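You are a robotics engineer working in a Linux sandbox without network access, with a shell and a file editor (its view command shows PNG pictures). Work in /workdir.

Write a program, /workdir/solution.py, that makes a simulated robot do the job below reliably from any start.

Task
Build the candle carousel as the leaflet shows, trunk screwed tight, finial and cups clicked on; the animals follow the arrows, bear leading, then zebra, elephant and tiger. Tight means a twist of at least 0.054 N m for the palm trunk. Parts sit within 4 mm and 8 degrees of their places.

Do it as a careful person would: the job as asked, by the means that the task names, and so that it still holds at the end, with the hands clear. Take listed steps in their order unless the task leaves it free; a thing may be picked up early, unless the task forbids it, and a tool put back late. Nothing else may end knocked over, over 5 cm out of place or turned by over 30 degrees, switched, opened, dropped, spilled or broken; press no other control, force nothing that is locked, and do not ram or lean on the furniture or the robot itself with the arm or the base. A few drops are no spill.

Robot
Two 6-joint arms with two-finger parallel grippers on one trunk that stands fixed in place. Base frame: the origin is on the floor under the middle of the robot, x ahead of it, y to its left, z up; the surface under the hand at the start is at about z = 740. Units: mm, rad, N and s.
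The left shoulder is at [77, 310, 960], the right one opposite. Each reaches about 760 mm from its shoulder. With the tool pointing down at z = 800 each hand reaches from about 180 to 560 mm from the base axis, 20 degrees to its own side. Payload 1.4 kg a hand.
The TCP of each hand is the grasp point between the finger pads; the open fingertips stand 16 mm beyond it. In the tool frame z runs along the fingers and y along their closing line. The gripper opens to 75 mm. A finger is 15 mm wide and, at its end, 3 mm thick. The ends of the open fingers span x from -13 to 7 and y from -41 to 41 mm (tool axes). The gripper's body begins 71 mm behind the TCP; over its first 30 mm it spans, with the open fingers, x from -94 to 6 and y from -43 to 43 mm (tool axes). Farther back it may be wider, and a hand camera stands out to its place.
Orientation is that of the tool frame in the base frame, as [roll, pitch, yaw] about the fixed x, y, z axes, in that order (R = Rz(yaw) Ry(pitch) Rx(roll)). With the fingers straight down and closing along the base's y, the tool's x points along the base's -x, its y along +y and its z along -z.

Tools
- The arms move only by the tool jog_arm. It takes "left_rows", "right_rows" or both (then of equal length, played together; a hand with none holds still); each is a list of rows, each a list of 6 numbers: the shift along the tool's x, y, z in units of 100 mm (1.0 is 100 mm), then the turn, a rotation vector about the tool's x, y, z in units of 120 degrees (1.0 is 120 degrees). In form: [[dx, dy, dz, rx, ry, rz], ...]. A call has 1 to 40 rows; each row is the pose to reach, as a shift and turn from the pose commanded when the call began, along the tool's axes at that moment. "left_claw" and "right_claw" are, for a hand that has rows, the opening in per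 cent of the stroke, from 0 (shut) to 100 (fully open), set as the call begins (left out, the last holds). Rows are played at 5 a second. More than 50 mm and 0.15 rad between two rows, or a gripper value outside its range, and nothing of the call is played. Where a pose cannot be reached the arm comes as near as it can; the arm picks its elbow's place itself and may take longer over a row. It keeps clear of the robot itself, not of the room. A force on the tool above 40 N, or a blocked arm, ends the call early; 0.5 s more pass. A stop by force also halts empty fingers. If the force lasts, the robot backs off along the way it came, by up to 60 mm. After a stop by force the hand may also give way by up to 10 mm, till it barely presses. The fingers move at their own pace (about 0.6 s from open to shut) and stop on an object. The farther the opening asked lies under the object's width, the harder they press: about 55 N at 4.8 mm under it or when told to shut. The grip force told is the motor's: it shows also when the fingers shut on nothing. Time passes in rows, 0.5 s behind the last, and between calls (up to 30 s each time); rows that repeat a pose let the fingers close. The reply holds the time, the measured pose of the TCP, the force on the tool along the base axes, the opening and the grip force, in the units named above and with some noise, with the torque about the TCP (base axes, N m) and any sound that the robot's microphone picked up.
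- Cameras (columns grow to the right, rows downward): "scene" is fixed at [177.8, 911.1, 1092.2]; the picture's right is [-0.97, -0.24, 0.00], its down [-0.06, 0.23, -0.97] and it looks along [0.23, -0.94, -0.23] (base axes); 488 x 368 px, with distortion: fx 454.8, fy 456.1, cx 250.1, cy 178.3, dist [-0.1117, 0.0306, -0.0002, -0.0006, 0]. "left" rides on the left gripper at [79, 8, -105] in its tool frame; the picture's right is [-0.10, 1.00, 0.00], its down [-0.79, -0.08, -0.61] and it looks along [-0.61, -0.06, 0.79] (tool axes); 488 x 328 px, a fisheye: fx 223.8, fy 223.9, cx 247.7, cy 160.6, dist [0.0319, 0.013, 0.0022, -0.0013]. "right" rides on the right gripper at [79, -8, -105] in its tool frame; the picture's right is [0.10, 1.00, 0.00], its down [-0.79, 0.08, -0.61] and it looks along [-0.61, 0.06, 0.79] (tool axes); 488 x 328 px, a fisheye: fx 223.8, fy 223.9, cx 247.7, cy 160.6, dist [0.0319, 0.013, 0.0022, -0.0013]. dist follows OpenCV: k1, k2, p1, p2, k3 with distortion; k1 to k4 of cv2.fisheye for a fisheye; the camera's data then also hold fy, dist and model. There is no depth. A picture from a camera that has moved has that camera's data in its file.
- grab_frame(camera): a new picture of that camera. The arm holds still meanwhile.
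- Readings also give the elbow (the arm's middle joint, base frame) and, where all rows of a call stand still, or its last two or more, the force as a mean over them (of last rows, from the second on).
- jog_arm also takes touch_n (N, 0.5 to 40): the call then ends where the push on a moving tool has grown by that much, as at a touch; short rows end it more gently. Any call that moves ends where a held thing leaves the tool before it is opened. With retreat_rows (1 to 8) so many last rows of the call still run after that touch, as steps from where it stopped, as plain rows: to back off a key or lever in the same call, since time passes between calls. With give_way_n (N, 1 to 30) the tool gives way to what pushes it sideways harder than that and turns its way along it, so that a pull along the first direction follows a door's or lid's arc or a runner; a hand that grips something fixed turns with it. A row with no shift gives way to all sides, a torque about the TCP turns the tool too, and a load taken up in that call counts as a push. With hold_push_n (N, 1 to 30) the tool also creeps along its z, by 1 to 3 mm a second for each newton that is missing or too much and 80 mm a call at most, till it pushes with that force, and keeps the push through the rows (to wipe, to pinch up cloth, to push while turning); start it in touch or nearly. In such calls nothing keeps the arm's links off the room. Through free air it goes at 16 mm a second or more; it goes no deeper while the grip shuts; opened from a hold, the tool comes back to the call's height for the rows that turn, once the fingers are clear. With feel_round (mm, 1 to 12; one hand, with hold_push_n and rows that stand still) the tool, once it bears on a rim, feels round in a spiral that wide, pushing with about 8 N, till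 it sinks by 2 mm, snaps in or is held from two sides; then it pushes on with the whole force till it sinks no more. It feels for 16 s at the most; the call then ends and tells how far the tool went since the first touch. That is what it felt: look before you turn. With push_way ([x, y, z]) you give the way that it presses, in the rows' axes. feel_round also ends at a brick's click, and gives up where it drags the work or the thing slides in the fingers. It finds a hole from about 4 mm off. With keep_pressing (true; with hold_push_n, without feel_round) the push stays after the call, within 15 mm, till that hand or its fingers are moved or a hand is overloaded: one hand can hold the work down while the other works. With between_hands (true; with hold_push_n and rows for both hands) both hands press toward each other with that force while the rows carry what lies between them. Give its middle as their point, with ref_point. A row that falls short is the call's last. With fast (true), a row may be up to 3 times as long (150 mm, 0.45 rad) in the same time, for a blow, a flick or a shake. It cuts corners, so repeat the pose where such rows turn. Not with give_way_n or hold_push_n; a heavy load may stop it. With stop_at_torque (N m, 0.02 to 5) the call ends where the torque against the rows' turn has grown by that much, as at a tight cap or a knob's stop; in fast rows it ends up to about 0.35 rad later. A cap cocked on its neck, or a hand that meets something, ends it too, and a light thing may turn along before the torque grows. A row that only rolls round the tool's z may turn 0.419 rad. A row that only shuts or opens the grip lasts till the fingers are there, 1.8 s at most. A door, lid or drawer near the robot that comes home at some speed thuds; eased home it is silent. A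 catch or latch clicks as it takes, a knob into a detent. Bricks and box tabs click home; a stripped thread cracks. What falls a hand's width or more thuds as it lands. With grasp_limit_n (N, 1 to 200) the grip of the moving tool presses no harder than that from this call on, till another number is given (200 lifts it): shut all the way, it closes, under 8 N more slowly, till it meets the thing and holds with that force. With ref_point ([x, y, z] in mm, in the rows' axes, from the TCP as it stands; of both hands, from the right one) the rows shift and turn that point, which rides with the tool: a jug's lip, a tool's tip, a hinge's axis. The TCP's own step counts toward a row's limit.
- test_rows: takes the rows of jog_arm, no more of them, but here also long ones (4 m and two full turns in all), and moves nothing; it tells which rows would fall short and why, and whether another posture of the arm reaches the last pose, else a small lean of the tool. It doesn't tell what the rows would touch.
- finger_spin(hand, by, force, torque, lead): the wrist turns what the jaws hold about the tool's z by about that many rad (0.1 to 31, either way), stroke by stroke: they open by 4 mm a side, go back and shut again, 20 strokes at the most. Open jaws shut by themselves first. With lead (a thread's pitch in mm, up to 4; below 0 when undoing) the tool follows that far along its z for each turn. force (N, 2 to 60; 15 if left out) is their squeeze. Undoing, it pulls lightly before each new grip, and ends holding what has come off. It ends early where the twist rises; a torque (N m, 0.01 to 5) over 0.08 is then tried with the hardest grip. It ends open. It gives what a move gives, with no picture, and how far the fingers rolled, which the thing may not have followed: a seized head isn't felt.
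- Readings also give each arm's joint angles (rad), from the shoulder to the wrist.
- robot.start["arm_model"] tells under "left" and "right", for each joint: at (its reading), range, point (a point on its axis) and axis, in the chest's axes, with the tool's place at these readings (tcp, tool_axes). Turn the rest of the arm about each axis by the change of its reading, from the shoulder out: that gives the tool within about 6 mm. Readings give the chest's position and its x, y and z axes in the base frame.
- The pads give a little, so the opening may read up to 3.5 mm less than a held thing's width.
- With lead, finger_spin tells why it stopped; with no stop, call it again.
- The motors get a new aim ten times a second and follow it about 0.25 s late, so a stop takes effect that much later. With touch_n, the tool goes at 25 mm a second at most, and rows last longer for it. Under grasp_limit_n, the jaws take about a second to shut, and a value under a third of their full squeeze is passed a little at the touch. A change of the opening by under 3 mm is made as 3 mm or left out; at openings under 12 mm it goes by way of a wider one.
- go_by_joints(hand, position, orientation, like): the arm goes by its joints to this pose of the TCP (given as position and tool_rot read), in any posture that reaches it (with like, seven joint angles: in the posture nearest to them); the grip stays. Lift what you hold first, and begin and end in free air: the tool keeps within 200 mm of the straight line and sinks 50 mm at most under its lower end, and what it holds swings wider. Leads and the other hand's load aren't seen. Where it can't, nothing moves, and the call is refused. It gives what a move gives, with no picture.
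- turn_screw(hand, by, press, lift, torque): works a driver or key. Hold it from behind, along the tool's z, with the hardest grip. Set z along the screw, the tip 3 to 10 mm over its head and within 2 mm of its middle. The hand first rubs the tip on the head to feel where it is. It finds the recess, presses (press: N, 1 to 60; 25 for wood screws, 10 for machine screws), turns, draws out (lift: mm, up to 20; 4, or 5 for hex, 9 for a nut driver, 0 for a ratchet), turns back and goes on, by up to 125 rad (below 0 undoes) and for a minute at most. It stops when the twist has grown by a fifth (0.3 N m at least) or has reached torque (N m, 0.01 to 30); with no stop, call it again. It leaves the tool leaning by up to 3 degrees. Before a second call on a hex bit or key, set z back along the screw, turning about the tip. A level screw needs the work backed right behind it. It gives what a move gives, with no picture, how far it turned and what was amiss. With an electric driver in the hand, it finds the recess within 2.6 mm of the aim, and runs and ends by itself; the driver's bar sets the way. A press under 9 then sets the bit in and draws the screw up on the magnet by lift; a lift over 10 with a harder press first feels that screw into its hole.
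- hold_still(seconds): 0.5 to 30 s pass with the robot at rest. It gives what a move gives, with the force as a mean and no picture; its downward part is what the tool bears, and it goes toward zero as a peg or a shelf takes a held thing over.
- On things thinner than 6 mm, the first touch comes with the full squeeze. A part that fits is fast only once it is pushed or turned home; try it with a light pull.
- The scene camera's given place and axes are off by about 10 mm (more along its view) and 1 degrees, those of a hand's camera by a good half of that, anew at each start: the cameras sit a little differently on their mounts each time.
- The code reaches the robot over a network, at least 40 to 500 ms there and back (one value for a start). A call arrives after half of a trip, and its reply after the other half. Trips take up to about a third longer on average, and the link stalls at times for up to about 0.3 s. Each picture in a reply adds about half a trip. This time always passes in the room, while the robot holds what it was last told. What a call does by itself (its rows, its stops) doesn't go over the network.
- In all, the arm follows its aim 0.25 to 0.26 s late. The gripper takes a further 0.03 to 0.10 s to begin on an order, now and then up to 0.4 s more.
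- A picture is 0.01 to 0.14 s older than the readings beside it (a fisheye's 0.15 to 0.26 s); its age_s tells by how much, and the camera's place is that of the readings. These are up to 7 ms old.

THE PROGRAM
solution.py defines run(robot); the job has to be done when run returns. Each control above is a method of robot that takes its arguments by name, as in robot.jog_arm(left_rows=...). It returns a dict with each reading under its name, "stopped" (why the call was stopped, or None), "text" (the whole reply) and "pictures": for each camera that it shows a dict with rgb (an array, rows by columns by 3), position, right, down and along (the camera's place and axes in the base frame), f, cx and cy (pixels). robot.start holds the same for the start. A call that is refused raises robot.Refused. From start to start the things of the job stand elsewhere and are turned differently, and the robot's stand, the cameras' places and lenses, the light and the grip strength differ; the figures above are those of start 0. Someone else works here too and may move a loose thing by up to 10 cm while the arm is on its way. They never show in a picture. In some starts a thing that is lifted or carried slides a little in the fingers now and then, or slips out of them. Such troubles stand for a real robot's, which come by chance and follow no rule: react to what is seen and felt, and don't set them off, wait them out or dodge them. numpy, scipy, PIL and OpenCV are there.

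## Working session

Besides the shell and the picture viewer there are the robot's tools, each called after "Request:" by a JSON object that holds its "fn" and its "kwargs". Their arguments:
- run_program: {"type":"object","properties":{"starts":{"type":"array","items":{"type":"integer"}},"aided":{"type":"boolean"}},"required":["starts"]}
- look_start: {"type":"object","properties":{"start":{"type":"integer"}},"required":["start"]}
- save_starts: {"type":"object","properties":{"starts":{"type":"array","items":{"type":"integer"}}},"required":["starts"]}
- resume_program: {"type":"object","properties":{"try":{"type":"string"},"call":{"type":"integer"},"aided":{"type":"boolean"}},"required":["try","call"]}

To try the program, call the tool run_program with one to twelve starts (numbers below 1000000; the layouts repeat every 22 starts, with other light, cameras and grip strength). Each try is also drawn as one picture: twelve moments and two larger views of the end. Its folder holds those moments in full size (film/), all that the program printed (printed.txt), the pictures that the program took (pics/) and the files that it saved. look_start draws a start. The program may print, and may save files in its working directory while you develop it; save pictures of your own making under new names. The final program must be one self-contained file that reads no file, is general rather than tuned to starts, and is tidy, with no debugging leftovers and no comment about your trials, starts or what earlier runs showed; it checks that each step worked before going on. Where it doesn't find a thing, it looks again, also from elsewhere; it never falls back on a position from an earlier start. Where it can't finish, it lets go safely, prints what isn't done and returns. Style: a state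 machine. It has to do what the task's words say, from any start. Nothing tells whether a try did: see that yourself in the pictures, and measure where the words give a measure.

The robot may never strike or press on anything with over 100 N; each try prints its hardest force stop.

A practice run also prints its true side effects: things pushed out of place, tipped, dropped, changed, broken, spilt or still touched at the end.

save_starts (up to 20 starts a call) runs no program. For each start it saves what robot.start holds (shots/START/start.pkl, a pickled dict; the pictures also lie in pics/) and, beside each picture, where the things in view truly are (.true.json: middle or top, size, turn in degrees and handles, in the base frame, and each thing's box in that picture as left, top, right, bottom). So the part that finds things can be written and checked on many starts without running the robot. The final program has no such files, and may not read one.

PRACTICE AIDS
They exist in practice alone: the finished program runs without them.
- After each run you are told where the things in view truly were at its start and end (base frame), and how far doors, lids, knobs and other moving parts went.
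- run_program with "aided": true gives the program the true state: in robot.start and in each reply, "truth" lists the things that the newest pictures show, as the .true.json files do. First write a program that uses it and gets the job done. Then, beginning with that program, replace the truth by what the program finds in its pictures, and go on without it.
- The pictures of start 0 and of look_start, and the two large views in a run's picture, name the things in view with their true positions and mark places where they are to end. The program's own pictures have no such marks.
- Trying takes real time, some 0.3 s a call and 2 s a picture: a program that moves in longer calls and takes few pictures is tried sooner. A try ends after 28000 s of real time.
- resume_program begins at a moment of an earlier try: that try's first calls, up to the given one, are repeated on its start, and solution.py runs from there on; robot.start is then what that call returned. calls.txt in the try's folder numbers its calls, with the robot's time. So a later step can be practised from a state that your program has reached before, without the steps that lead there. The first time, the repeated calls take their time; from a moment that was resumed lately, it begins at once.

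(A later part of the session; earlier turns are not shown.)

```bash
cd /workdir; cat src/k_hand.py src/j_stock.py
```

```text
# ------------------------------------------------------ picking and placing

PECKS = np.array([[0, 0, 0], [0, 0, 0]] + [radius * heading(2.4 * k) for k, radius in enumerate(np.linspace(1.0, 2.5, 6))])
FRESH_GRIP = np.diag([0.8, 0.4, 0.8, 0.01, 0.03, 0.01]) ** 2   # doubts about a held part, in the tool's axes
STEADY_GRIP = np.diag([0.5, 0.3, 0.5, 0.01, 0.02, 0.01]) ** 2
SLID_GRIP = np.diag([3.0, 0.4, 3.0, 0.02, 0.2, 0.02]) ** 2


def is_empty(arm, held):
    """Whether the fingers stand too close to have a part between them."""
    return arm.width < GRIPS[held.name][1] - 6


class Hand:
    """The moves of one arm with the parts."""

    def __init__(self, arm, room):
        self.arm, self.room = arm, room

    def go(self, position, axes, opening=None):
        """Goes to a pose by a free way, with the fingers no wider on the way than they need be."""
        arm = self.arm
        goal, reached = arm.solve(position, axes)
        if not reached:
            raise Trouble(f"the {arm.side} hand cannot reach {np.round(position)}")
        if opening is not None and opening < arm.width - 3:
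            arm.grip(opening)
        path = Route(self.room, arm, goal, max(arm.width, opening or 0)).path()
        arm.follow(path, learn=len(path) < 12)
        if opening is not None and opening > arm.width + 3:
            arm.grip(opening)

    def park(self):
        if norm(self.arm.tcp - PARK[self.arm.side]) > 30:
            self.go(PARK[self.arm.side], PARK_AXES)
            self.arm.anchor()

    def side_views(self, position, axes, opening=None):
        """Yields pictures from both sides of a pose, as far as there is room."""
        arm = self.arm
        across = unit(axes[:, 1] * [1, 1, 0])
        across = across if across @ (arm.tcp - position) > 0 else -across
        inward = unit((SHOULDER[arm.side] - position) * [1, 1, 0])
        steps = [[side, up, pull] for side in (45, 30) for up in (30, 55, 10) for pull in (0, 35)]
        for way in (across, -across):
            places = position + steps @ np.array([way, UP, inward])
            joints, usable = arm.solve(places, axes[None])
            usable &= self.room.clear(arm, joints, opening or arm.width, arm.held, margin=8)
            if usable.any():
                self.go(places[usable.argmax()], axes, opening)
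                yield arm.look()

    def views(self, position, axes, opening=None):
        """Pictures from both sides of a pose, and then from the pose itself."""
        shots = list(self.side_views(position, axes, opening))
        self.go(position, axes, opening)
        return shots + [self.arm.look()]

    def views_of(self, target, count):
        """Pictures of a point from farther off and from several sides."""
        shots = []
        for position, axes in self.room.viewpoints(self.arm, target, count):
            self.go(position, axes, WIDE_OPEN)
            shots.append(self.arm.look())
        return shots

    def pose_for(self, held, thing, slack, lifts, spins=SPINS):
        """The handiest pose in which the hand has a part, held so, at a place."""
        costs, places, tools = (a[0] for a in Holds.single(held, spins).options(self.room, self.arm, thing, slack, lifts))
        if not np.isfinite(costs.min()):
            raise Trouble(f"no room for the {self.arm.side} hand at the {thing.name}")
        return places[costs.argmin()], tools[costs.argmin()]

    def look_in_hand(self, shot, prior):
        """Finds how the held part sits in the fingers."""
        held, to_room = self.arm.held, np.kron(np.eye(2), shot.tool)
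        due = held.moved(shot.tcp + shot.tool @ held.position, shot.tool @ held.axes)
        seen = best_fit([(due, to_room @ p @ to_room.T) for p in (prior, SLID_GRIP)], [shot], pivot=shot.tcp + 6 * shot.tool[:, 2])
        trace("in hand", self.arm.width, (seen.position - due.position) @ shot.tool, np.degrees(turn_between(due.axes, seen.axes)) @ shot.tool, seen.match)
        shot.held = due  # DBG
        if seen.match > GOOD_MATCH:
            held.take(seen.moved((seen.position - shot.tcp) @ shot.tool, shot.tool.T @ seen.axes))

    def close_on(self, held, opening):
        """Shuts the fingers, and makes sure that they have met the part."""
        self.arm.grip(0)
        if is_empty(self.arm, held) or self.arm.width > held.width + 3:
            width = self.arm.width
            self.arm.grip(opening)
            raise Trouble(f"the fingers shut to {width:.0f} mm on the {held.name}")

    def grasp(self, part, held, slack, lifts, spins=SPINS):
        """Looks at a part from near by and grips it; notes in held how it then sits, and gives its pose as seen."""
        arm, opening = self.arm, held.width + slack
        position, axes = self.pose_for(held, part, slack, lifts, spins)
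        seen = relocate(self.room, part, self.views(position + lifts[-1] * UP, axes, opening))
        position, axes = self.pose_for(held, part, slack, lifts, spins)
        position = position + seen.position - part.position
        if norm(turn_between(axes, arm.goal[1])) > 0.1 or norm((position - arm.tcp)[:2]) > 6:
            self.go(position + lifts[-1] * UP, axes)
        arm.glide(position + 12 * UP, axes)
        arm.glide(position)
        arm.settle(0.8)
        tcp, tool = arm.tcp, arm.tool
        self.close_on(held, opening)
        trace("gripped", part.name, tcp - position, arm.width, arm.tcp - tcp, yp(tool))
        planned = axes.T @ part.axes
        held.position = held.position + ((seen.position - tcp) @ tool - held.position) * [1, 0, 1]
        held.axes = rot_y(turn_between(planned, tool.T @ part.axes)[1]) @ planned
        return seen

    def pick(self, part, held):
        arm = self.arm
        self.grasp(part, held, PICK_SLACK, LIFTS)
        arm.held = held
        self.room.things.remove(part)
        arm.glide(arm.tcp + LIFTS[-1] * UP, pace=8)
        self.look_in_hand(arm.look(), FRESH_GRIP)

    def release(self):
        """Lets go of the held part, and gives it at its place in the room."""
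        arm = self.arm
        arm.relax()
        part, opening, arm.held = arm.load(), arm.held.width + DROP_SLACK, None
        self.room.things.append(part)
        arm.grip(opening)
        return part

    def set_down(self, rest):
        """Sets the held part on the table, and gives it there."""
        arm = self.arm
        position, axes = self.pose_for(arm.held, rest, DROP_SLACK, LIFTS)
        rest = rest.moved(axes=axes @ arm.held.axes)
        self.go(position + LIFTS[-1] * UP, axes)
        self.look_in_hand(arm.look(), STEADY_GRIP)
        position, axes = self.pose_for(arm.held, rest, DROP_SLACK, LIFTS, SPINS[:1])
        arm.glide(position + 8 * UP, axes)
        arm.glide(position - 0.5 * UP, pace=4)
        part = self.release()
        part.take(rest.moved(np.r_[part.position[:2], rest.position[2]]))
        arm.glide(position + LIFTS[-1] * UP)
        return part

    def insert(self, seat):
        """Brings the held part over its seat, tries it there till it goes in, and lowers it as far as the hand has room."""
        arm, need = self.arm, min(seat.depth - seat.slide, 8)
        spins = rot_z(QUARTERS) if seat.name == "turntable" else SPINS
        for offset in PECKS:
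            position, axes = self.pose_for(arm.held, seat.thing(), DROP_SLACK, seat.lifts, spins)
            spin = seat.thing().axes.T @ axes @ arm.held.axes
            shots = self.views(position + seat.lifts[-1] * UP, axes)
            host = relocate(self.room, seat.host, shots)
            self.look_in_hand(shots[-1], STEADY_GRIP)
            planned, axes = axes, seat.thing(host).axes @ spin @ arm.held.axes.T
            if norm(turn_between(planned, axes)) > 0.12:
                continue
            touch = host.point(seat.position + seat.depth * UP) - axes @ arm.held.position + offset
            arm.glide(touch + 9 * UP, axes)
            arm.glide(touch + 3 * UP, pace=6)
            arm.settle(0.6)
            before = arm.tcp - touch  # DBG
            arm.glide(touch - (need + 2) * UP, pace=4, learn=False)
            trace("peck", seat.name, yp(axes), offset, before, "to", arm.tcp - touch, arm.force, "IN" if touch[2] - arm.tcp[2] > need / 2 + 0.5 else "MISS")
            if touch[2] - arm.tcp[2] > need / 2 + 0.5:
                return self.lower(touch[2] - seat.depth)
            arm.glide(touch + 14 * UP, pace=6, learn=False)
        raise Trouble(f"the {seat.name} does not go in")

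    def lower(self, height):
        """Goes straight down toward a height, as far as the hand has room."""
        arm = self.arm
        start = np.r_[arm.tcp[:2], arm.goal[0][2]]
        if start[2] > height + 1:
            places = np.linspace(start, np.r_[start[:2], height], int((start[2] - height) / 5) + 2)[1:]
            path, free = arm.solve(places, arm.goal[1][None])
            free = np.logical_and.accumulate(free & self.room.clear(arm, path, arm.held.width + DROP_SLACK))
            if free.any():
                arm.follow(path[free], learn=False)
            trace("lowered to", arm.tcp[2] - height, arm.force)

    def swivel(self, centre, angle, push=0.0):
        """Turns the hand about an upright axis."""
        position, axes = self.arm.goal
        swings = rot_z(np.linspace(0, angle, int(abs(angle) / 0.11) + 2))
        self.arm.follow(self.arm.solve(centre + swings @ (position - centre), swings @ axes)[0], push, learn=False)

    def leave(self, part, opening):
        """Opens, rises from a seated part, and gives pictures of it."""
        arm = self.arm
        if arm.width < opening - 3:
            arm.relax()
            arm.grip(opening)
        rise = max(part.seat.lifts[-1] - max(arm.tcp[2] - part.position[2] - GRIPS[part.name][0][0], 0), 12)
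        arm.glide(arm.tcp + rise * UP, pace=10)
        return [arm.look(), *self.side_views(*arm.goal)]

# ------------------------------------------------- keeping track of things

GOOD_MATCH = 0.45
BIG_THINGS = (["base", "rack"], ["turntable"], ["fan", "crown"])
SMALL_THINGS = (["trunk"] + ["candle"] * 4, [*ANIMALS, "collar", "finial"] + ["cup"] * 4)
HOST_DOUBT = {"base": doubt(2, 0.03, 0.6), "turntable": doubt(1.5, 0.08, 0.6), "trunk": doubt(1.5, 0, 0.6, 0.006)}
PROUD = {"trunk": 4.0, "finial": 1.0, "cup": 2.0}   # the parts that get fastened, and how high they stand until then


class Lost(Trouble):
    """A thing is not where it was thought to be."""

    def __init__(self, thing):
        super().__init__(f"the {thing.name} is not where it was")
        self.thing = thing


def others(room, thing):
    """All that could hide a thing."""
    return [other for other in room.things if other is not thing] + [arm.load() for arm in room.arms if arm.held]


def sight(room, thing, shots):
    """Where some pictures show a thing that should be near its known place, or None."""
    if thing in room.carousel():
        due = thing.moved(thing.position + UP * (not thing.fast) * PROUD.get(thing.name, 0))
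        prior = HOST_DOUBT.get(thing.name, doubt(1.5, 0, 0.7))
        guesses = [(due, prior), (due, 9 * prior)]
    else:
        spin = 0.0 if is_round(thing.name, thing.axes) else 0.05
        guesses = [(thing, doubt(2.5, spin, 0.6, 0.03 * (thing.axes[2, 2] < 0.999))), (thing, doubt(4, 3 * spin, 2, 0.15))]
        if thing.name in ANIMALS:
            guesses += [(thing.moved(thing.point([shift, 0, 0]), thing.axes @ rot_z(np.pi)), guesses[0][1]) for shift in (0, 5)]
    seen = best_fit(guesses, shots, others(room, thing))
    trace("sight", thing.name, seen.position, "moved", seen.position - thing.position, np.degrees(turn_between(thing.axes, seen.axes)), seen.match, overlap(seen, shots))
    return seen if seen.match > GOOD_MATCH and (thing in room.carousel() or overlap(seen, shots) > 0.15) else None


def relocate(room, thing, shots):
    """Takes note of where some pictures show a thing, and gives that pose."""
    seen = sight(room, thing, shots)
    if seen is None:
        raise Lost(thing)
    room.correct(thing, seen)
    return seen


def sight_on_seat(room, part, seat, shots):
    """The pose in which some pictures show a part on or over a seat, or None, and whether it sits well there."""
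    due = seat.thing(relocate(room, seat.host, shots))
    proud = (not part.fast) * PROUD.get(part.name, 0)
    spin = 0.0 if is_round(part.name, due.axes) else 0.1
    guesses = [(due.moved(due.position + proud * UP), doubt(0.7, spin / 2, 1.0, 0.008))]
    guesses += [(due.moved(due.position + height * UP), doubt(2.5, spin, 4, 0.1)) for height in np.arange(3, seat.depth + 4, 9)]
    seen = best_fit(guesses, shots, others(room, part))
    offset, twist = seen.position - due.position, turn_between(due.axes, seen.axes) * [1, 1, part.name in ANIMALS]
    trace("on seat", part.name, offset, np.degrees(twist), seen.match, "evidence", seen.evidence)
    if seen.match < GOOD_MATCH:
        return None, False
    return seen, norm(offset[:2]) < 3 and offset[2] < 2.7 + proud and norm(twist) < 0.11


def follow_turntable(room, shots):
    """Takes note of how far the turntable has turned, going by its animals' paints, and gives that angle."""
    turntable, angles = room.named("turntable")[0], np.radians(np.arange(-180, 180, 2))
    scores = np.zeros(len(angles))
    for animal in room.carousel():
        if animal.name in ANIMALS[1:]:
            body = animal.point([[x, 0, z] for x in (-12, -6, 0, 6, 11) for z in (23, 28)]) - turntable.position
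            scores += votes(shots, turntable.position + body @ rot_z(angles).mT)[PAINTS_OF[animal.name][0]].mean(1)
    angle = angles[ndimage.gaussian_filter1d(scores, 4, mode="wrap").argmax()] if scores.max() > 0.2 else 0.0
    room.correct(turntable, turntable.moved(axes=rot_z(angle) @ turntable.axes))
    trace("turntable turned", np.degrees(angle), scores.max())
    return angle


def take_stock(room, chart, groups, rise=0.5):
    """Adds the missing things that a chart shows, and follows those that it shows to have moved."""
    def is_gone(thing):
        shots = nearest_shots(chart.shots, thing.middle(), 4)
        return chart.covers(thing.middle()) and len(shots) > 1 and sight(room, thing, shots) is None

    for group in groups:
        gone = [thing for thing in room.things if thing.name in group and thing not in room.carousel() and is_gone(thing)]
        known = [thing for thing in room.things if thing not in gone]
        wanted = list((Counter(group) - Counter(thing.name for thing in known)).elements())
        for seen in chart.find(wanted, known, rise) if wanted else ():
            trace("found", seen.name, seen.position, seen.axes[:, 2], seen.match, seen.score)
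            room.things.append(seen)
            if len(room.named(seen.name)) > group.count(seen.name):
                room.things.remove(next(thing for thing in room.named(seen.name) if thing in gone))
```

```bash
cd /workdir; cat src/h_plan.py
```

```text
# ------------------------------------------------- planning grips and moves

SPINS = rot_z(np.radians(np.arange(0, 360, 10)))
PAD_POINTS = np.array([(0, 0, 3), (0, 0, 7), (1.5, 0, 11)])   # where the pads may meet a part, in the tool's axes
PICK_SLACK, DROP_SLACK = 14.0, 8.0   # how much wider than a part the fingers stand, mm
LIFTS = (0, 25)                      # the heights over a loose part at which the hand needs room, mm
EXTRA_MOVE = 6.0                     # the cost of setting a part down on the way
AWKWARD = 8.0                        # a part that costs more to pick is first brought nearer
TRAIL = 153.0                        # the towed base swivels about a point this far behind the cup, mm

# The leaflet's steps, and how many parts each takes.
STEPS = {"collar": 1, "turntable": 1, **dict.fromkeys(ANIMALS, 1), "trunk": 1, "crown": 1, "fan": 1, "finial": 1,
         "cup": 4, "candle": 4}

# Where a part is gripped: heights over its underside, and its width there.
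GRIPS = {"collar": ((9, 12), 20), "turntable": ((25,), 20), "trunk": ((60, 50, 38), 17.5), "crown": ((16.5, 19), 16),
         "fan": ((21, 24), 22), "finial": ((15.5,), 20.5), "cup": ((23, 26), 17.5), "candle": ((43, 31), 13),
         **{name: ((24,), 13) for name in ANIMALS}}

# The thing that takes a part, how high over its underside, how far the part goes down from its first touch,
# and how much of that it may slide by itself.
FITS = {"collar": ("base", BASE_TOP, 42, 30), "turntable": ("base", 34, 26, 12),
        **{name: ("turntable", POCKET_FLOOR, 7, 0) for name in ANIMALS},
        "trunk": ("turntable", 34, 9, 4), "crown": ("trunk", 70, 60, 45), "fan": ("trunk", 92, 38, 24),
        "finial": ("fan", 29, 9, 1), "cup": ("base", BASE_TOP, 9, 2), "candle": ("cup", 14, 16, 5)}


class Seat:
    """The place of a part on the thing that takes it."""

    def __init__(self, name, host, offset=(0, 0, 0), yaw=0.0):
        self.name, self.host, self.yaw, self.cost = name, host, yaw, 0.0
        _, height, self.depth, self.slide = FITS[name]
        self.position = height * UP + offset
        self.lifts = self.slide, self.depth + 14

    def thing(self, host=None):
        host = host or self.host
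        return Thing(self.name, host.point(self.position), rot_z(host.yaw() + self.yaw))


def pocket(name, turntable, angle):
    """An animal's seat; it faces anticlockwise, as the arrows do."""
    return Seat(name, turntable, POCKET_RADIUS * heading(angle), angle + np.pi / 2)


def free_seats(room, name):
    """The seats that the next part of some name may take."""
    hosts = [thing for thing in room.carousel() if thing.name == FITS[name][0]]
    if name == "turntable":
        return [Seat(name, base, yaw=bearing(base.position - SHOULDER["right"]) + np.pi / 4 - base.yaw()) for base in hosts]
    if name in ANIMALS:
        placed = [thing for thing in room.carousel() if thing.name in ANIMALS]
        angles = [bearing(other.seat.position) + (ANIMALS.index(other.name) - ANIMALS.index(name)) * np.pi / 2 for other in placed]
        return [pocket(name, hosts[0], angle) for angle in angles[:1] or QUARTERS]
    offsets = STUD_RADIUS * heading(QUARTERS + np.pi / 4) if name == "cup" else np.zeros((1, 3))
    seats = [Seat(name, host, offset) for host in hosts for offset in offsets]
    return [seat for seat in seats
            if all(norm(seat.thing().position - other.position) > 20 for other in room.named(name) if other.seat)]


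class Holds:
    """Ways to hold a part: its places and axes in the tool's axes, its width, and how poor each way is."""

    def __init__(self, name, positions, axes, widths, costs, spins=SPINS):
        self.name, self.positions, self.axes, self.widths, self.costs = name, positions, axes, widths, costs
        self.spins = spins[:1] if name in ANIMALS else spins

    @classmethod
    @cache
    def of(cls, name):
        """The usual holds, square to the part."""
        heights, width = GRIPS[name]
        rows = [(pad - height * tool_axes(spin, pitch)[2], tool_axes(spin, pitch).T, width,
                 0.8 * k + (pad[2] / 8) ** 2 + 0.8 * (pitch - 0.2) ** 2)
                for k, height in enumerate(heights) for spin in ((0, np.pi) if name in ANIMALS else (0,))
                for pitch in np.radians(np.arange(-175, 181, 5)) for pad in PAD_POINTS]
        holds, balls = cls(name, *map(np.array, zip(*rows))), hand_balls("right", width + 5)
        gaps = SHAPES[name].distance(((balls[:, :3] - holds.positions[:, None]) @ holds.axes - UP).reshape(-1, 3))
        return holds.only((gaps.reshape(len(rows), -1) > balls[:, 3] * 1.2).all(1))

    @classmethod
    def stretched(cls, room, part, skip=()):
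        """The best holds by the fingers' very ends, askew or from end to end if need be, for a part that is hard to reach."""
        (height, *_), width = GRIPS[part.name]
        yaw, lean, roll = np.radians(np.mgrid[-90:91:6, 7:68:3, -48:49:8].reshape(3, -1))
        tools = tool_axes(yaw, lean) @ rot_z(roll)
        closing, middle = np.abs(tools[:, :, 1] @ part.axes), part.shape.box.mean(0)
        if part.name in ANIMALS:
            grips = [([x, 0, height + 3], np.arccos(closing[:, 1]) / 0.35, abs(x) / 9) for x in (-9, 0, 9)]
            grips += [([middle[0], 0, height + 2], np.arccos(closing[:, 0]) / 0.2, 0.0)]
        elif abs(part.axes[2, 2]) < 0.7 and part.shape.height < 35:
            grips = [(middle, np.abs(tools[:, 2, 1]) / 0.4, 0.0)]
        else:
            grips = [([0, 0, height + 3], np.arcsin(closing[:, 2]) / 0.6, 0.0)]
        skin, rows = np.vstack([solid.skin(2.5) for solid in part.shape.solids]), []
        for point, askew, cost in grips:
            for pad in np.vstack([PAD_POINTS[1:], PAD_POINTS[-1] + [[0, -4, 0], [0, 4, 0]]]):
                reached = np.any([arm.solve(part.point(point) - tools @ pad, tools)[1] for arm in room.arms], 0)
                for row in np.flatnonzero(reached & (askew < 1)):
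                    axes = tools[row].T @ part.axes
                    x, y, z = (pad * [1, 0, 1] + (skin - point) @ axes.T).T
                    between = y[(z < 16) & (x < FINGER_FRONT) & (x > np.interp(-z, -FINGER[:, 0], FINGER[:, 1]))]
                    rows.append((pad - axes @ point - [0, (between.min() + between.max()) / 2, 0], axes,
                                 max(width, 3 * np.ceil(np.ptp(between) / 3)),
                                 cost + (pad[2] / 8) ** 2 + abs(pad[1]) + 8 * askew[row] ** 2 + 0.3 * max(np.ptp(between) - width, 0)))
        if not rows:
            raise Trouble(f"the {part.name} is out of reach")
        holds = cls(part.name, *map(np.array, zip(*rows)), SPINS[:1])
        costs = np.full(len(rows), np.inf)
        for chunk in np.array_split(np.argsort(holds.costs), len(rows) // 1000 + 1):
            if np.isfinite(costs).sum() < 100:
                costs[chunk] = holds.only(chunk).rate(room, part, PICK_SLACK, LIFTS, skip).min(0)
        return holds.only(np.argsort(costs)[:30], SPINS)

    def only(self, rows, spins=None):
        return Holds(self.name, self.positions[rows], self.axes[rows], self.widths[rows], self.costs[rows],
                     self.spins if spins is None else spins)

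    @classmethod
    def single(cls, held, spins=SPINS):
        return cls(held.name, held.position[None], held.axes[None], np.array([held.width]), np.zeros(1), spins)

    def thing(self, row):
        held = Thing(self.name, self.positions[row], self.axes[row])
        held.width = self.widths[row]
        return held

    def options(self, room, arm, thing, slack, lifts, skip=(), push=0.0):
        """For each hold and each turn about the part's axis: the cost, place and axes of the hand."""
        tools = (thing.axes @ self.spins)[None] @ self.axes.mT[:, None]
        places = thing.position - np.matvec(tools, self.positions[:, None])
        costs = np.where((tools[..., 2, 2] < 0.1) & (tools[..., 2, 0] < 0.75) & (np.abs(tools[..., 2, 1]) < 0.6),
                         10 * tools[..., 2, 1] ** 2 + self.costs[:, None] / 2, np.inf)
        for width in np.unique(self.widths):
            for lift in lifts:
                left = np.isfinite(costs) & (self.widths == width)[:, None]
                costs[left] += room.rate(arm, places[left] + lift * UP, tools[left], width + slack, skip,
                                         push * (lift == lifts[0])) / len(lifts)
        return costs, places, tools

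    def rate(self, room, thing, slack, lifts, skip=(), push=0.0):
        """For each arm and hold the cost of having the part at a place, and at heights over it."""
        return np.array([self.options(room, arm, thing, slack, lifts, skip, push)[0].min(1) for arm in room.arms])


def rests_for(room, part, attitudes=None):
    """Poses in which a part can be set down on the table; unless attitudes are given, upright or on the way there."""
    upright = part.axes[2, 2]
    attitudes = attitudes or [np.eye(3)] + ([] if upright > 0.9 else [part.axes] if upright > -0.7 else [rot_y(np.pi / 2)])
    return [resting(part.name, spot, rot_z(yaw) @ axes) for spot in room.free_spots(part) for axes in attitudes
            for yaw in (np.arange(7) * 2 * np.pi / 7 if part.name in ANIMALS or axes[2, 2] < 0.9 else [0.0])]


def shunning(holds, shunned):
    """Extra costs for the holds that resemble those that have failed."""
    costs = np.zeros((len(SIDES), len(holds.axes)))
    for side, held in shunned:
        costs[SIDES.index(side)] += 3 * np.exp(-(norm(turn_between(holds.axes, held.axes[None])) / 0.25) ** 2)
    return costs


def plan_transfer(room, part, seats, shunned):
    """The first move of the best way to bring a part to one of some seats, over rests on the table if need be.

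    Gives the part, the arm, the hold and where the part is to go.
    """
    holds = Holds.of(part.name)
    start = holds.rate(room, part, PICK_SLACK, LIFTS) + shunning(holds, shunned)
    if start.min() > AWKWARD and part not in room.fetched:
        return plan_fetch(room, part, shunned)
    stops = list(seats)
    costs = [holds.rate(room, seat.thing(), DROP_SLACK, seat.lifts, [part]) + seat.cost for seat in seats]
    onward = np.min(costs, 0)
    if (start + onward).min() > start.min() + onward.min() + EXTRA_MOVE:
        rests = rests_for(room, part)
        at_rest = np.array([holds.rate(room, rest, PICK_SLACK, LIFTS, [part]) for rest in rests])
        for _ in range(2):
            to_go = (at_rest + onward).min((1, 2)) + EXTRA_MOVE
            onward = np.minimum(onward, (at_rest + to_go[:, None, None]).min(0))
        stops += rests
        costs += list(at_rest + to_go[:, None, None])
    total = start + np.array(costs)
    stop, side, row = np.unravel_index(total.argmin(), total.shape)
    trace("plan", part.name, part.position, total.min(), "start", start[side, row], SIDES[side], yp(holds.axes[row].T), holds.positions[row], "->", stops[stop].thing().position if stop < len(seats) else ("rest", stops[stop].position))
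    if not np.isfinite(total.min()):
        raise Trouble(f"no hand can bring the {part.name} to its place")
    return part, room.arms[side], holds.thing(row), stops[stop]


def plan_fetch(room, part, shunned, waiting=()):
    """The move that brings a part, as it rests, to a handy spot; or the same for a loose part that is in its way."""
    holds = Holds.stretched(room, part)
    start = holds.rate(room, part, PICK_SLACK, LIFTS) + shunning(holds, shunned)
    if not np.isfinite(start.min()):
        return plan_fetch(room, in_the_way(room, part, waiting), shunned, (*waiting, part))
    rests = rests_for(room, part, [part.axes if abs(part.axes[2, 2]) < 0.9 else np.diag(np.sign([1, *part.axes[[2, 2], 2]]))])
    total = np.array([start + holds.rate(room, rest, DROP_SLACK, LIFTS, [part]) for rest in rests])
    for stop in np.argsort(total.min((1, 2)))[:8]:
        total[stop] += Holds.of(part.name).rate(room, rests[stop], PICK_SLACK, LIFTS, [part]).min() - 100
    stop, side, row = np.unravel_index(total.argmin(), total.shape)
    trace("fetch", part.name, part.position, total.min() + 100, "start", start[side, row], SIDES[side], "width", holds.widths[row], "hold", holds.costs[row], "->", rests[stop].position)
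    if not np.isfinite(total.min()):
        raise Trouble(f"no hand can bring the {part.name} nearer")
    return part, room.arms[side], holds.thing(row), rests[stop]


def in_the_way(room, part, waiting):
    """A loose part that keeps the hands from another; tall ones are moved only if nothing else helps."""
    loose = [thing for thing in room.things if thing.name in STEPS and not thing.seat and thing not in (part, *waiting)]
    for movable in ([thing for thing in loose if thing.shape.height < 50], loose):
        holds = Holds.stretched(room, part, movable)
        if np.isfinite(holds.rate(room, part, PICK_SLACK, LIFTS, movable).min()):
            near = [thing for thing in movable if norm(thing.position - part.position) < 260]
            return max(near, key=lambda thing: holds.only([0]).rate(room, part, PICK_SLACK, LIFTS, set(movable) - {thing}).min())
    raise Trouble(f"no hand can get at the {part.name}")


def stranded(room):
    """A loose part that the finished palm would make hard to get at, or None."""
    base = room.named("base")[0]
    palm = [Thing(name, base.position + height * UP) for name, height in (("trunk", 68), ("crown", 138), ("fan", 160), ("finial", 189))]
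    later = Room(room.arms)
    later.things, later.clutter = [thing for thing in room.things if thing.name != "trunk"] + palm, room.clutter
    for part in room.things:
        if part.name in ("crown", "fan", "finial", "cup") and not part.seat and part not in room.fetched:
            if Holds.of(part.name).rate(later, part, PICK_SLACK, LIFTS).min() > AWKWARD - 3:
                before, after = (Holds.stretched(r, part).rate(r, part, PICK_SLACK, LIFTS).min() for r in (room, later))
                if before + 1 < after:
                    return part
    return None


def price_pockets(room, seats):
    """Charges each of the bear's seats with the trouble that the animals behind it will then give."""
    for k, name in enumerate(ANIMALS[1:], 1):
        for animal in room.named(name):
            holds = Holds.of(name)
            start = holds.rate(room, animal, PICK_SLACK, LIFTS)
            for seat in seats:
                behind = pocket(name, seat.host, bearing(seat.position) - k * np.pi / 2)
                seat.cost += min((start + holds.rate(room, behind.thing(), DROP_SLACK, behind.lifts)).min(), EXTRA_MOVE + 4)


def plan_grip(room, part, push, shunned):
    """The arm and the hold that suit best for pushing down on a seated part."""
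    holds = Holds.of(part.name)
    costs = holds.rate(room, part, DROP_SLACK, (0, 14), push=push) + shunning(holds, shunned)
    side, row = np.unravel_index(costs.argmin(), costs.shape)
    trace("grip plan", part.name, costs.min(), SIDES[side], yp(holds.axes[row].T), holds.positions[row])
    if not np.isfinite(costs.min()):
        raise Trouble(f"no hand can push on the {part.name}")
    return room.arms[side], holds.thing(row)


def plan_strokes(room, trunk, push):
    """The arm, the hold, the hand's first axes and the angle of the longest clockwise stroke about the trunk."""
    holds = Holds.of("trunk")
    costs, _, tools = map(np.array, zip(*(holds.options(room, arm, trunk, PICK_SLACK, (0,), push=push) for arm in room.arms)))
    costs[:, np.abs(holds.axes[:, 2, 2]) < 0.75] = np.inf
    for steps in (11, 8, 5):
        along = sum(np.roll(costs, k, 2) for k in range(steps + 1))
        best = side, row, _ = np.unravel_index(along.argmin(), along.shape)
        if np.isfinite(along[best]):
            trace("strokes", SIDES[side], yp(tools[best]), holds.positions[row], steps, along[best] / (steps + 1))
            return room.arms[side], holds.thing(row), tools[best], steps * 2 * np.pi / len(SPINS)
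    raise Trouble("no hand has room to turn the trunk")


def plan_tow(room, base):
    """The clicked cup and the free shift by which the base is best drawn into handy range."""
    cups = [cup for cup in room.named("cup") if cup.fast]
    ways, lengths = heading(np.radians(np.arange(160, 270, 10))), np.arange(0, 150, 10.0)
    places = base.position + ways[:, None] * lengths[:, None]
    leeway = room.leeway(places[:, :, None] + 98 * heading(np.arange(36) * np.pi / 18), room.carousel()).min(2)
    free = np.logical_and.accumulate(leeway > np.minimum(leeway[:, :1] - 3, 25), 1)
    askew = np.array([np.arccos(ways @ unit((cup.position - base.position) * [1, 1, 0])) for cup in cups])
    costs = np.where(free, np.maximum(range_of(places) - HANDY_RANGE, 0), np.inf) + lengths * (0.2 + askew[..., None] ** 2)
    cup, way, length = np.unravel_index(costs.argmin(), costs.shape)
    return cups[cup], ways[way] * lengths[length]


def towed(base, cup, shift):
    """Where the base gets to when a cup on it is drawn along a straight line."""
    lead = bearing(cup.position - base.position)
    askew = wrap(lead - bearing(shift))
    swing = rot_z(2 * np.arctan(np.tan(askew / 2) * np.exp(-norm(shift) / TRAIL)) - askew)
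    return base.moved(cup.position + shift + swing @ (base.position - cup.position), swing @ base.axes)
```

```bash
cd /workdir; cat src/g_room.py src/f_arm.py
```

```text
# ---------------------------------------------------------- room for the arms

AMPLE = 20.0   # gaps wider than this all count the same, mm
WIDE_OPEN = 75.0


def row_of_balls(start, end, count, radius):
    return np.c_[np.linspace(start, end, count), np.full(count, radius)]


def finger_balls():
    """Small balls over the finger on the tool's +y side, when it is shut."""
    balls = []
    for z in (14.5, 10, 5, -1, -8, -16, -25, -35, -45, -54):
        back, thick = (np.interp(-z, -FINGER[:, 0], FINGER[:, k]) for k in (1, 2))
        count = int(np.ceil((FINGER_FRONT - back) / (8 - min(z, 0) / 4))) + 1
        balls.append(row_of_balls([back + 1.5, thick - 1.5, z], [FINGER_FRONT - 1.5, thick - 1.5, z], count, 1.5))
        if z < -5:
            balls.append(row_of_balls([back + 1.5, 1.5, z], [FINGER_FRONT - 1.5, 1.5, z], 2, 1.5))
    return np.vstack(balls)


FINGER_BALLS = finger_balls()
PALM_BALLS = np.vstack([row_of_balls([-82, y, -72], [-6, y, -72], 5, 14) for y in (-32, -11, 11, 32)]
                       + [row_of_balls([-44, 0, -100], [-44, 0, -190], 5, 31), [-82, 0, -98, 20],
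                          row_of_balls([-5, 0, -123], [62, 0, -123], 7, 8)])
CAMERA_BALLS = np.array([[0, -4, -9, 15.5], [2, 0, -20, 17], [0, 4, -9, 15.5]])


def hand_balls(side, width):
    """Balls (x, y, z, radius) that fill a hand, in the tool's axes; the camera's come last."""
    finger = FINGER_BALLS + [0, width / 2, 0, 0]
    return np.vstack([finger, finger * [1, -1, 1, 1], PALM_BALLS, CAMERA_BALLS + np.r_[MOUNT[side][0], 0]])


def link_balls(side, joints):
    """Centres and radii of balls that fill the wrist motor, the forearm and the upper arm."""
    origins, joint_axes, _, _ = chain(side, joints)
    shoulder, elbow, hinge, wrist = np.moveaxis(origins[:, 1:5], 1, 0)
    centres = [wrist + 48 * joint_axes[:, 4], *np.linspace(hinge, elbow, 7), *np.linspace(elbow, shoulder, 6)[1:-1]]
    return np.stack(centres, 1), np.r_[38.0, [46] * 11]


BODY = [Thing("body", [65, 0, 450], shape=Shape(block(200, 880, 400, plain=True)))] + [
    Thing("shoulder", SHOULDER[side] - [0, 0, 110], shape=Shape(rod(66, 160, plain=True))) for side in SIDES]
PARK, PARK_AXES = {"right": np.array([280.0, -320, 1000]), "left": np.array([280.0, 380, 1000])}, tool_axes(0.0, 0.26)
IDLE_HAND = {side: Thing("hand", PARK[other] + PARK_AXES @ [5, 0, 16], PARK_AXES @ DOWN, Shape(block(200, 125, 260, plain=True)))
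             for side, other in zip(SIDES, SIDES[::-1])}
HANDY_RANGE, FAR_RANGE = 460.0, 495.0   # of the base from the right shoulder; beyond the second its far studs are out of reach


def range_of(position):
    return norm((position - SHOULDER["right"])[..., :2])


def wind_up(arm, joints, push):
    """How poor postures are for pushing down: the motors' aim must lead far, and yet be a pose that the robot takes."""
    aims = joints + arm.give(joints, push)
    tcp, tool = forward(arm.side, aims)
    balls = hand_balls(arm.side, 20)[2 * len(FINGER_BALLS):]
    links, link_radii = link_balls(arm.side, aims)
    centres = np.concatenate([tcp[:, None], tcp[:, None] + balls[:, :3] @ tool.mT, links[:, :8]], 1)
    gaps = BODY[0].distance(centres.reshape(-1, 3), 80).reshape(centres.shape[:2]) - np.r_[55, balls[:, 3], link_radii[:8]]
    allowed = (gaps > 8).all(1) & (travel_left(aims - arm.calibration.values[:6]) > 0.05)
    return np.where(allowed, (norm(tcp - forward(arm.side, joints)[0]) / 160) ** 2, np.inf)


class Room:
    """The things on the table, and the room that they leave the arms; an arm is parked while the other works."""

    def __init__(self, arms):
        self.arms, self.things, self.clutter, self.fetched = arms, [], None, []

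    def named(self, name):
        return [thing for thing in self.things if thing.name == name]

    def carousel(self):
        return [thing for thing in self.things if thing.seat or thing.name == "base"]

    def correct(self, thing, seen):
        """Takes note of where a thing was seen; the carousel moves as a whole."""
        if thing not in self.carousel():
            return thing.take(seen)
        base = self.named("base")[0]
        base.position = base.position + (seen.position - thing.position) * [1, 1, 0]
        if thing is base:
            base.axes = rot_z(seen.yaw())
        elif thing.name == "turntable":
            thing.seat.yaw = seen.yaw() - base.yaw()
        for part in sorted(self.things, key=lambda part: part.position[2]):
            if part.seat:
                part.take(part.seat.thing())

    def leeway(self, points, skip=()):
        """How far some points on the table lie from everything else."""
        flat = np.c_[points.reshape(-1, 3)[:, :2], np.full(points.size // 3, TABLE + 5)]
        distance = np.minimum(flat[:, 0] - self.clutter.front, 90)
        for thing in [self.clutter] + self.things:
            if thing not in skip:
                distance = thing.distance(flat, distance.clip(0))
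        return distance.reshape(points.shape[:-1])

    def free_spots(self, part):
        """Some handy places on the table where a part can rest with room about it, off the way that the base may be drawn."""
        grid = np.stack(np.meshgrid(np.arange(240, 520, 15.0), np.arange(-450, 220, 15.0), TABLE), -1).reshape(-1, 3)
        base = self.named("base")[0].position
        drawn = base - max(range_of(base) - HANDY_RANGE, 0) * unit((base - SHOULDER["right"]) * [1, 1, 0])
        leeway = np.minimum(self.leeway(grid, [part]), norm(grid - drawn) - 115) - np.ptp(part.shape.box[:, :2], axis=0).max() / 2
        cramped = np.where(leeway > 12, 5 * np.maximum(55 - leeway, 0), np.inf)
        wishes = [(340, -320), (350, -130), (350, 0), (350, 160), (480, -330)]
        return grid[sorted({(norm(grid[:, :2] - wish) + cramped).argmin() for wish in wishes})]

    def gaps(self, arm, joints, width, load=None, skip=()):
        """For rows of true joint angles: each ball's gap to the nearest obstacle, and the gap it needs at least."""
        tcp, tool = arm.calibration.forward(joints)
        balls = hand_balls(arm.side, width)
        count = len(balls)
        if load is not None:
            balls = np.vstack([balls, np.c_[load.point(load.shape.skin), np.zeros(len(load.shape.skin))]])
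        links, link_radii = link_balls(arm.side, joints)
        centres = np.concatenate([tcp[:, None] + balls[:, :3] @ tool.mT, links[:, :8]], 1)
        radii = np.r_[balls[:, 3], link_radii[:8]]
        points, limit = centres.reshape(-1, 3), np.tile(radii + AMPLE, len(joints))
        distance = np.minimum(points[:, 2] - TABLE, limit)
        for thing in BODY + [IDLE_HAND[arm.side], self.clutter] + self.things:
            if thing not in skip:
                distance = thing.distance(points, distance.clip(0))
        gaps = distance.reshape(len(joints), -1) - radii
        own_arm = (norm(centres[:, count - 2, None] - links[:, 2:]) - link_radii[2:]).min(1) - radii[count - 2]
        gaps[:, count - 2] = np.minimum(gaps[:, count - 2], own_arm)
        return gaps, np.r_[np.interp(norm(balls[:, :3]), [15, 60, 130], [1.0, 2.5, 3.5]), [3.0] * 8]

    def clear(self, arm, joints, width, load=None, skip=(), margin=0.0):
        gaps, least = self.gaps(arm, joints, width, load, skip)
        return (gaps > np.maximum(least, margin)).all(1)

    def rate(self, arm, positions, axes, width, skip=(), push=0.0):
        """How awkward poses are for an arm: infinite where they are out of reach, have no room or cannot push so hard."""
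        joints, reach = arm.calibration.inverse(positions, axes)
        travel = travel_left(joints - arm.calibration.values[:6])
        cost = np.where((reach > 4) & (travel > 0.08), 0.0, np.inf)
        if push:
            cost[np.isfinite(cost)] = wind_up(arm, joints[np.isfinite(cost)], push)
        usable = np.flatnonzero(np.isfinite(cost))
        for rows in np.array_split(usable, len(usable) // 400 + 1) if len(usable) else ():
            gaps, least = self.gaps(arm, joints[rows], width, skip=skip)
            tight = (np.maximum(1 - gaps / (4.5 * least), 0) ** 2).sum(1)
            strain = (3 * np.exp(-reach[rows] / 12) + 3 * np.exp(-travel[rows] / 0.15)
                      + 0.3 * joints[rows, 5] ** 2 + 0.8 * joints[rows, 4] ** 2)
            cost[rows] += np.where((gaps > least).all(1), 2 * np.sqrt(tight) + strain, np.inf)
        return cost

    def viewpoints(self, arm, target, count):
        """Poses from which a hand's camera sees a point, from sides as different as can be."""
        yaws = bearing(target - SHOULDER[arm.side]) + np.linspace(-1.2, 1.2, 5)
        yaw, pitch, roll, back = map(np.ravel, np.meshgrid(yaws, [-0.3, 0.1, 0.5, 0.9], [-0.4, 0, 0.4], [110, 160, 220]))
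        axes = tool_axes(yaw, pitch, roll)
        places = target - back[:, None] * axes[..., 2]
        sights = unit(places + axes @ MOUNT[arm.side][0] - target)
        costs = self.rate(arm, places, axes, WIDE_OPEN) + back / 50 + 8 * np.maximum(0.7 - sights[:, 2], 0)
        costs[(places[:, 2] < TABLE + 90) | ~self.clear(arm, arm.solve(places, axes)[0], WIDE_OPEN, margin=16)] = np.inf
        chosen = []
        while len(chosen) < count and np.isfinite(costs.min()):
            chosen.append(costs.argmin())
            costs += 6 * np.exp(-(norm(sights - sights[chosen[-1]]) / 0.4) ** 2)
        return [(places[row], axes[row]) for row in sorted(chosen, key=lambda row: yaw[row])]


class Route:
    """A way for an arm, with what it holds, to a goal past all obstacles; the farther from its ends, the more room it keeps."""

    LEVERS = np.array([500, 500, 350, 240, 170, 100])   # mm per rad of each joint

    def __init__(self, room, arm, goal, width):
        self.arm, self.ends = arm, np.array([arm.true_joints, goal])
        self.gaps = partial(room.gaps, arm, width=width, load=arm.held)
        gaps, least = self.gaps(self.ends)
        self.floor = np.minimum(least, gaps - 0.5)
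        self.places, self.tools = arm.calibration.forward(self.ends)

    def free_run(self, *corners):
        """The postures along straight joint moves as far as there is room, and whether that is to the end."""
        path = in_steps(self.arm.side, corners, 9, 0.06)
        places, tools = self.arm.calibration.forward(path)
        apart = norm(places[:, None] - self.places) + 70 * norm(norm(tools[:, None] - self.tools))
        need = np.minimum((self.floor + 0.14 * apart[..., None]).min(1), 12)
        free = np.logical_and.accumulate((self.gaps(path)[0] > need).all(1))
        return path[free], free[-1]

    def over_the_top(self):
        """Straight across, or up, across and down, no higher than need be."""
        near = norm(self.places[1] - self.places[0]) < 130
        for level in TABLE + np.r_[[0] * bool(near), 60:330:30]:
            rises = np.maximum(level - self.places[:, 2], 0)[:, None] * np.linspace(0, 1, 5)[:, None, None] * UP
            joints, reached = self.arm.solve(self.places + rises, self.tools)
            corners = [self.ends[0], *joints[1:, 0], *joints[:0:-1, 1], self.ends[1]]
            if reached[1:][rises[1:, :, 2] > 0].all() and self.free_run(*corners)[1]:
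                return corners
        return None

    def by_search(self):
        """Grows a tree of free moves from each end, at random, till the two meet."""
        rng, trees = np.random.default_rng(), [[[end]] for end in self.ends]

        def grow(tree, wish):
            branch = min(tree, key=lambda branch: norm((branch[-1] - wish) * self.LEVERS))
            path, arrived = self.free_run(branch[-1], wish)
            if len(path):
                tree.append(branch + [path[-1 if arrived else len(path) * 3 // 4]])
            return arrived

        for attempt in range(1200):
            own, other = trees[attempt % 2], trees[1 - attempt % 2]
            place, tool = self.arm.calibration.forward(own[rng.integers(len(own))][-1])
            size, count = rng.choice([25, 60, 140]), len(own)
            wish, reached = self.arm.solve(place + size * (rng.normal(size=3) + 0.6 * UP), turn(rng.normal(size=3) * size / 350) @ tool)
            if reached:
                grow(own, wish)
            if len(own) > count and grow(other, own[-1][-1]):
                return self.shortened(trees[0][-1] + trees[1][-1][-2::-1])
        raise Trouble(f"no way for the {self.arm.side} hand")

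    def shortened(self, corners):
        if len(corners) < 3:
            return corners
        skip = next((k for k in range(len(corners) - 1, 1, -1) if self.free_run(corners[0], corners[k])[1]), 1)
        return corners[:1] + self.shortened(corners[skip:])

    def path(self):
        """True joint angles in rows that are the shorter, the less room there is."""
        path = in_steps(self.arm.side, self.over_the_top() or self.by_search(), 5, 0.02)
        places, tools = self.arm.calibration.forward(path)
        steps = np.maximum(norm(np.diff(places, axis=0)), 200 * norm(norm(np.diff(tools, axis=0))))
        rows = np.cumsum(steps / np.clip(1.8 * self.gaps(path[1:])[0].min(1), 10, 36))
        return path[np.r_[np.flatnonzero(np.diff(np.floor(rows))) + 1, -1]]

# -------------------------------------------------------------------- arms

STIFFNESS = np.array([82, 100, 60, 9, 9, 6.5])           # of the joints' motors, N m per rad
FRICTION = np.array([5, 9, 12, 13, 7, 6]) * 1e-3         # how far a moving joint usually trails its aim, rad
STEP = np.array([0.8, 0.9, 1.0, 1.2, 1.5, 3.0]) * 1e-3   # smaller joint moves are not worth trying
FIRST_JOINT = np.eye(6)[0]


class Trouble(Exception):
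    """A step did not go as it should."""


class Link:
    """The robot's controls; keeps the arms' readings and counts the clicks that were heard."""

    def __init__(self, robot):
        self.robot, self.clicks = robot, 0
        self.arms = [Arm(self, side) for side in SIDES]
        for arm in self.arms:
            arm.read(robot.start)

    def call(self, control, **arguments):
        try:
            reply = getattr(self.robot, control)(**arguments)
        except self.robot.Refused as refusal:
            raise Trouble(f"{control} was refused: {refusal}") from refusal
        if "t" in reply:
            self.clicks += "snap" in (reply.get("heard") or "")
            for arm in self.arms:
                arm.read(reply)
        return reply


class Arm:
    """Moves one hand to true poses, making up for its calibration, softness and friction."""

    def __init__(self, link, side):
        self.link, self.side, self.calibration = link, side, Calibration(side)
        self.joints, self.goal, self.play = None, None, 0.0
        self.lag = np.array([-FRICTION, FRICTION]) / 2
        self.way = np.zeros(6, int)
        self.held = None   # the part in the fingers, placed in the tool's axes

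    def read(self, reply):
        q, way = reply[self.side + "_joint angles"], 1 if self.side == "right" else -1
        joints = np.array([way * q[0], q[1], q[3] - np.pi / 2, q[4] - np.pi / 2, -way * (q[5] - np.pi / 2), -way * q[6]])
        if self.joints is None:
            self.joints, self.aim = joints, joints
        self.play = np.clip(self.play - (joints[0] - self.joints[0]), -PLAY, PLAY)
        self.joints, self.width = joints, reply[self.side + "_width"]
        self.force = np.array(reply[self.side + "_contact_force"])  # DBG
        self.locate()

    def locate(self):
        self.true_joints = self.calibration.true_joints(self.joints + FIRST_JOINT * self.play)
        self.tcp, self.tool = self.calibration.forward(self.true_joints)

    def load(self):
        """The held part at its place in the room."""
        return self.held.moved(self.tcp + self.tool @ self.held.position, self.tool @ self.held.axes)

    def solve(self, positions, axes):
        """True joint angles for poses, and whether the arm gets there."""
        joints, reach = self.calibration.inverse(np.asarray(positions, float), axes)
        return joints, (reach > 1.5) & (travel_left(joints - self.calibration.values[:6]) > 0.04)

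    def line(self, position, axes, pace):
        """True joint angles along a straight line to a pose, in steps of pace mm."""
        twist = turn_between(self.tool, axes)
        count = int(max(1, np.ceil(norm(position - self.tcp) / pace), np.ceil(norm(twist) / 0.1)))
        shares = np.arange(1, count + 1)[:, None] / count
        path, reached = self.solve(self.tcp + (position - self.tcp) * shares, turn(twist * shares) @ self.tool)
        if not reached[-1]:
            raise Trouble(f"the {self.side} hand cannot reach {np.round(position)}")
        return path

    def drive(self, aims, opening=None):
        """Plays motor aims, in rows that the robot takes."""
        claw = {} if opening is None else {self.side + "_claw": float(np.clip(opening / 0.75, 0, 100))}
        aims = in_steps(self.side, np.vstack([self.aim, aims]), 45, 0.14)
        for first in range(0, len(aims), 40):
            origin, axes = forward(self.side, self.aim)
            places, tools = forward(self.side, aims[first:first + 40])
            rows = np.c_[(places - origin) @ axes / 100, turn_between(np.eye(3), axes.T @ tools) / np.radians(120)]
            reply = self.link.call("jog_arm", **{self.side + "_rows": rows.tolist()}, **claw)
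            self.aim = aims[first:first + 40][-1]
            if reply["stopped"] or "out of reach" in reply["text"]:
                self.aim, self.goal = self.joints, (self.tcp, self.tool)
                raise Trouble(reply["stopped"] or f"a pose was out of the {self.side} hand's reach")

    def give(self, true_joints, push):
        """How far the motors' aims must lead for the tool to push down with so many newtons."""
        return -push * jacobian(self.side, true_joints)[..., 2, :] / 1000 * (1 / STIFFNESS + SAG)

    def follow(self, path, push=0.0, learn=True):
        """Goes through true joint angles, each joint led by its friction, and pushing down with so many newtons."""
        self.goal = self.calibration.forward(path[-1])
        at, aim, aims, moved = self.joints + FIRST_JOINT * self.play, self.aim, [], np.zeros(6, bool)
        for wanted in self.calibration.motor_joints(path):
            moving = np.abs(wanted - at) > STEP
            self.way = np.where(moving, wanted > at, self.way)
            lead = self.lag[self.way, range(6)] + FIRST_JOINT * (2 * self.way - 1) * PLAY
            at, aim, moved = np.where(moving, wanted, at), np.where(moving, wanted + lead, aim), moved | moving
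            aims.append(aim)
        if push:
            aims = list(np.array(aims) + self.give(path, push)) + aims[-1:]
        self.drive(aims + aims[-1:])
        if learn and not push:
            seen = np.clip(self.aim - self.joints, -3 * FRICTION, 3 * FRICTION)
            self.lag[self.way, range(6)] += 0.4 * moved * (seen - self.lag[self.way, range(6)])

    def glide(self, position, axes=None, pace=15.0, learn=True):
        self.follow(self.line(position, self.goal[1] if axes is None else axes, pace), learn=learn)

    def settle(self, tolerance, tries=3):
        goal = self.goal
        for _ in range(tries):
            if norm((goal[0] - self.tcp) * [1, 1, 0.5]) > tolerance:
                self.glide(*goal)
        return self.tcp - goal[0]

    def relax(self):
        """Takes back whatever the motors lead by beyond their friction."""
        easy = np.clip(self.aim, self.joints - 0.7 * FRICTION, self.joints + 0.7 * FRICTION)
        self.drive(np.linspace(self.aim, easy, 4)[[1, 2, 3, 3]])

    def grip(self, opening):
        self.drive([self.aim], opening)

    def anchor(self):
        """Commands the pose that the hand has, in free air, by the robot's own means, so that the motors' aim is known."""
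        aim = self.joints
        position, axes = forward(self.side, aim)
        self.link.call("go_by_joints", hand=self.side, position=position.tolist(),
                       orientation=Rotation.from_matrix(axes).as_euler("xyz").tolist())
        self.aim, self.goal = aim, (self.tcp, self.tool)

    def swing(self, position, axes):
        """Goes straight by its joints to a pose, high over everything."""
        self.follow(in_steps(self.side, [self.true_joints, self.solve(position, axes)[0]], 44, 0.13), learn=False)

    def look(self):
        picture = self.link.call("grab_frame", camera=self.side)["pictures"][self.side]
        joints = joints_of_picture(self.side, picture) + FIRST_JOINT * self.play
        return Shot(picture["rgb"], Lens(picture), self.calibration, joints, self.width)


def in_steps(side, corners, shift, swing):
    """Joint angles on the way from the first of some corners through the others, in bounded steps of the tool."""
    steps = []
    for start, end in zip(corners, corners[1:]):
        count = 1
        while True:
            between = np.linspace(start, end, count + 1)
            places, tools = forward(side, between)
            excess = max(norm(np.diff(places, axis=0)).max() / shift, norm(turn_between(tools[:-1], tools[1:])).max() / swing)
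            if excess <= 1:
                break
            count = int(np.ceil(count * excess))
        steps.append(between[1:])
    return np.vstack(steps)
```

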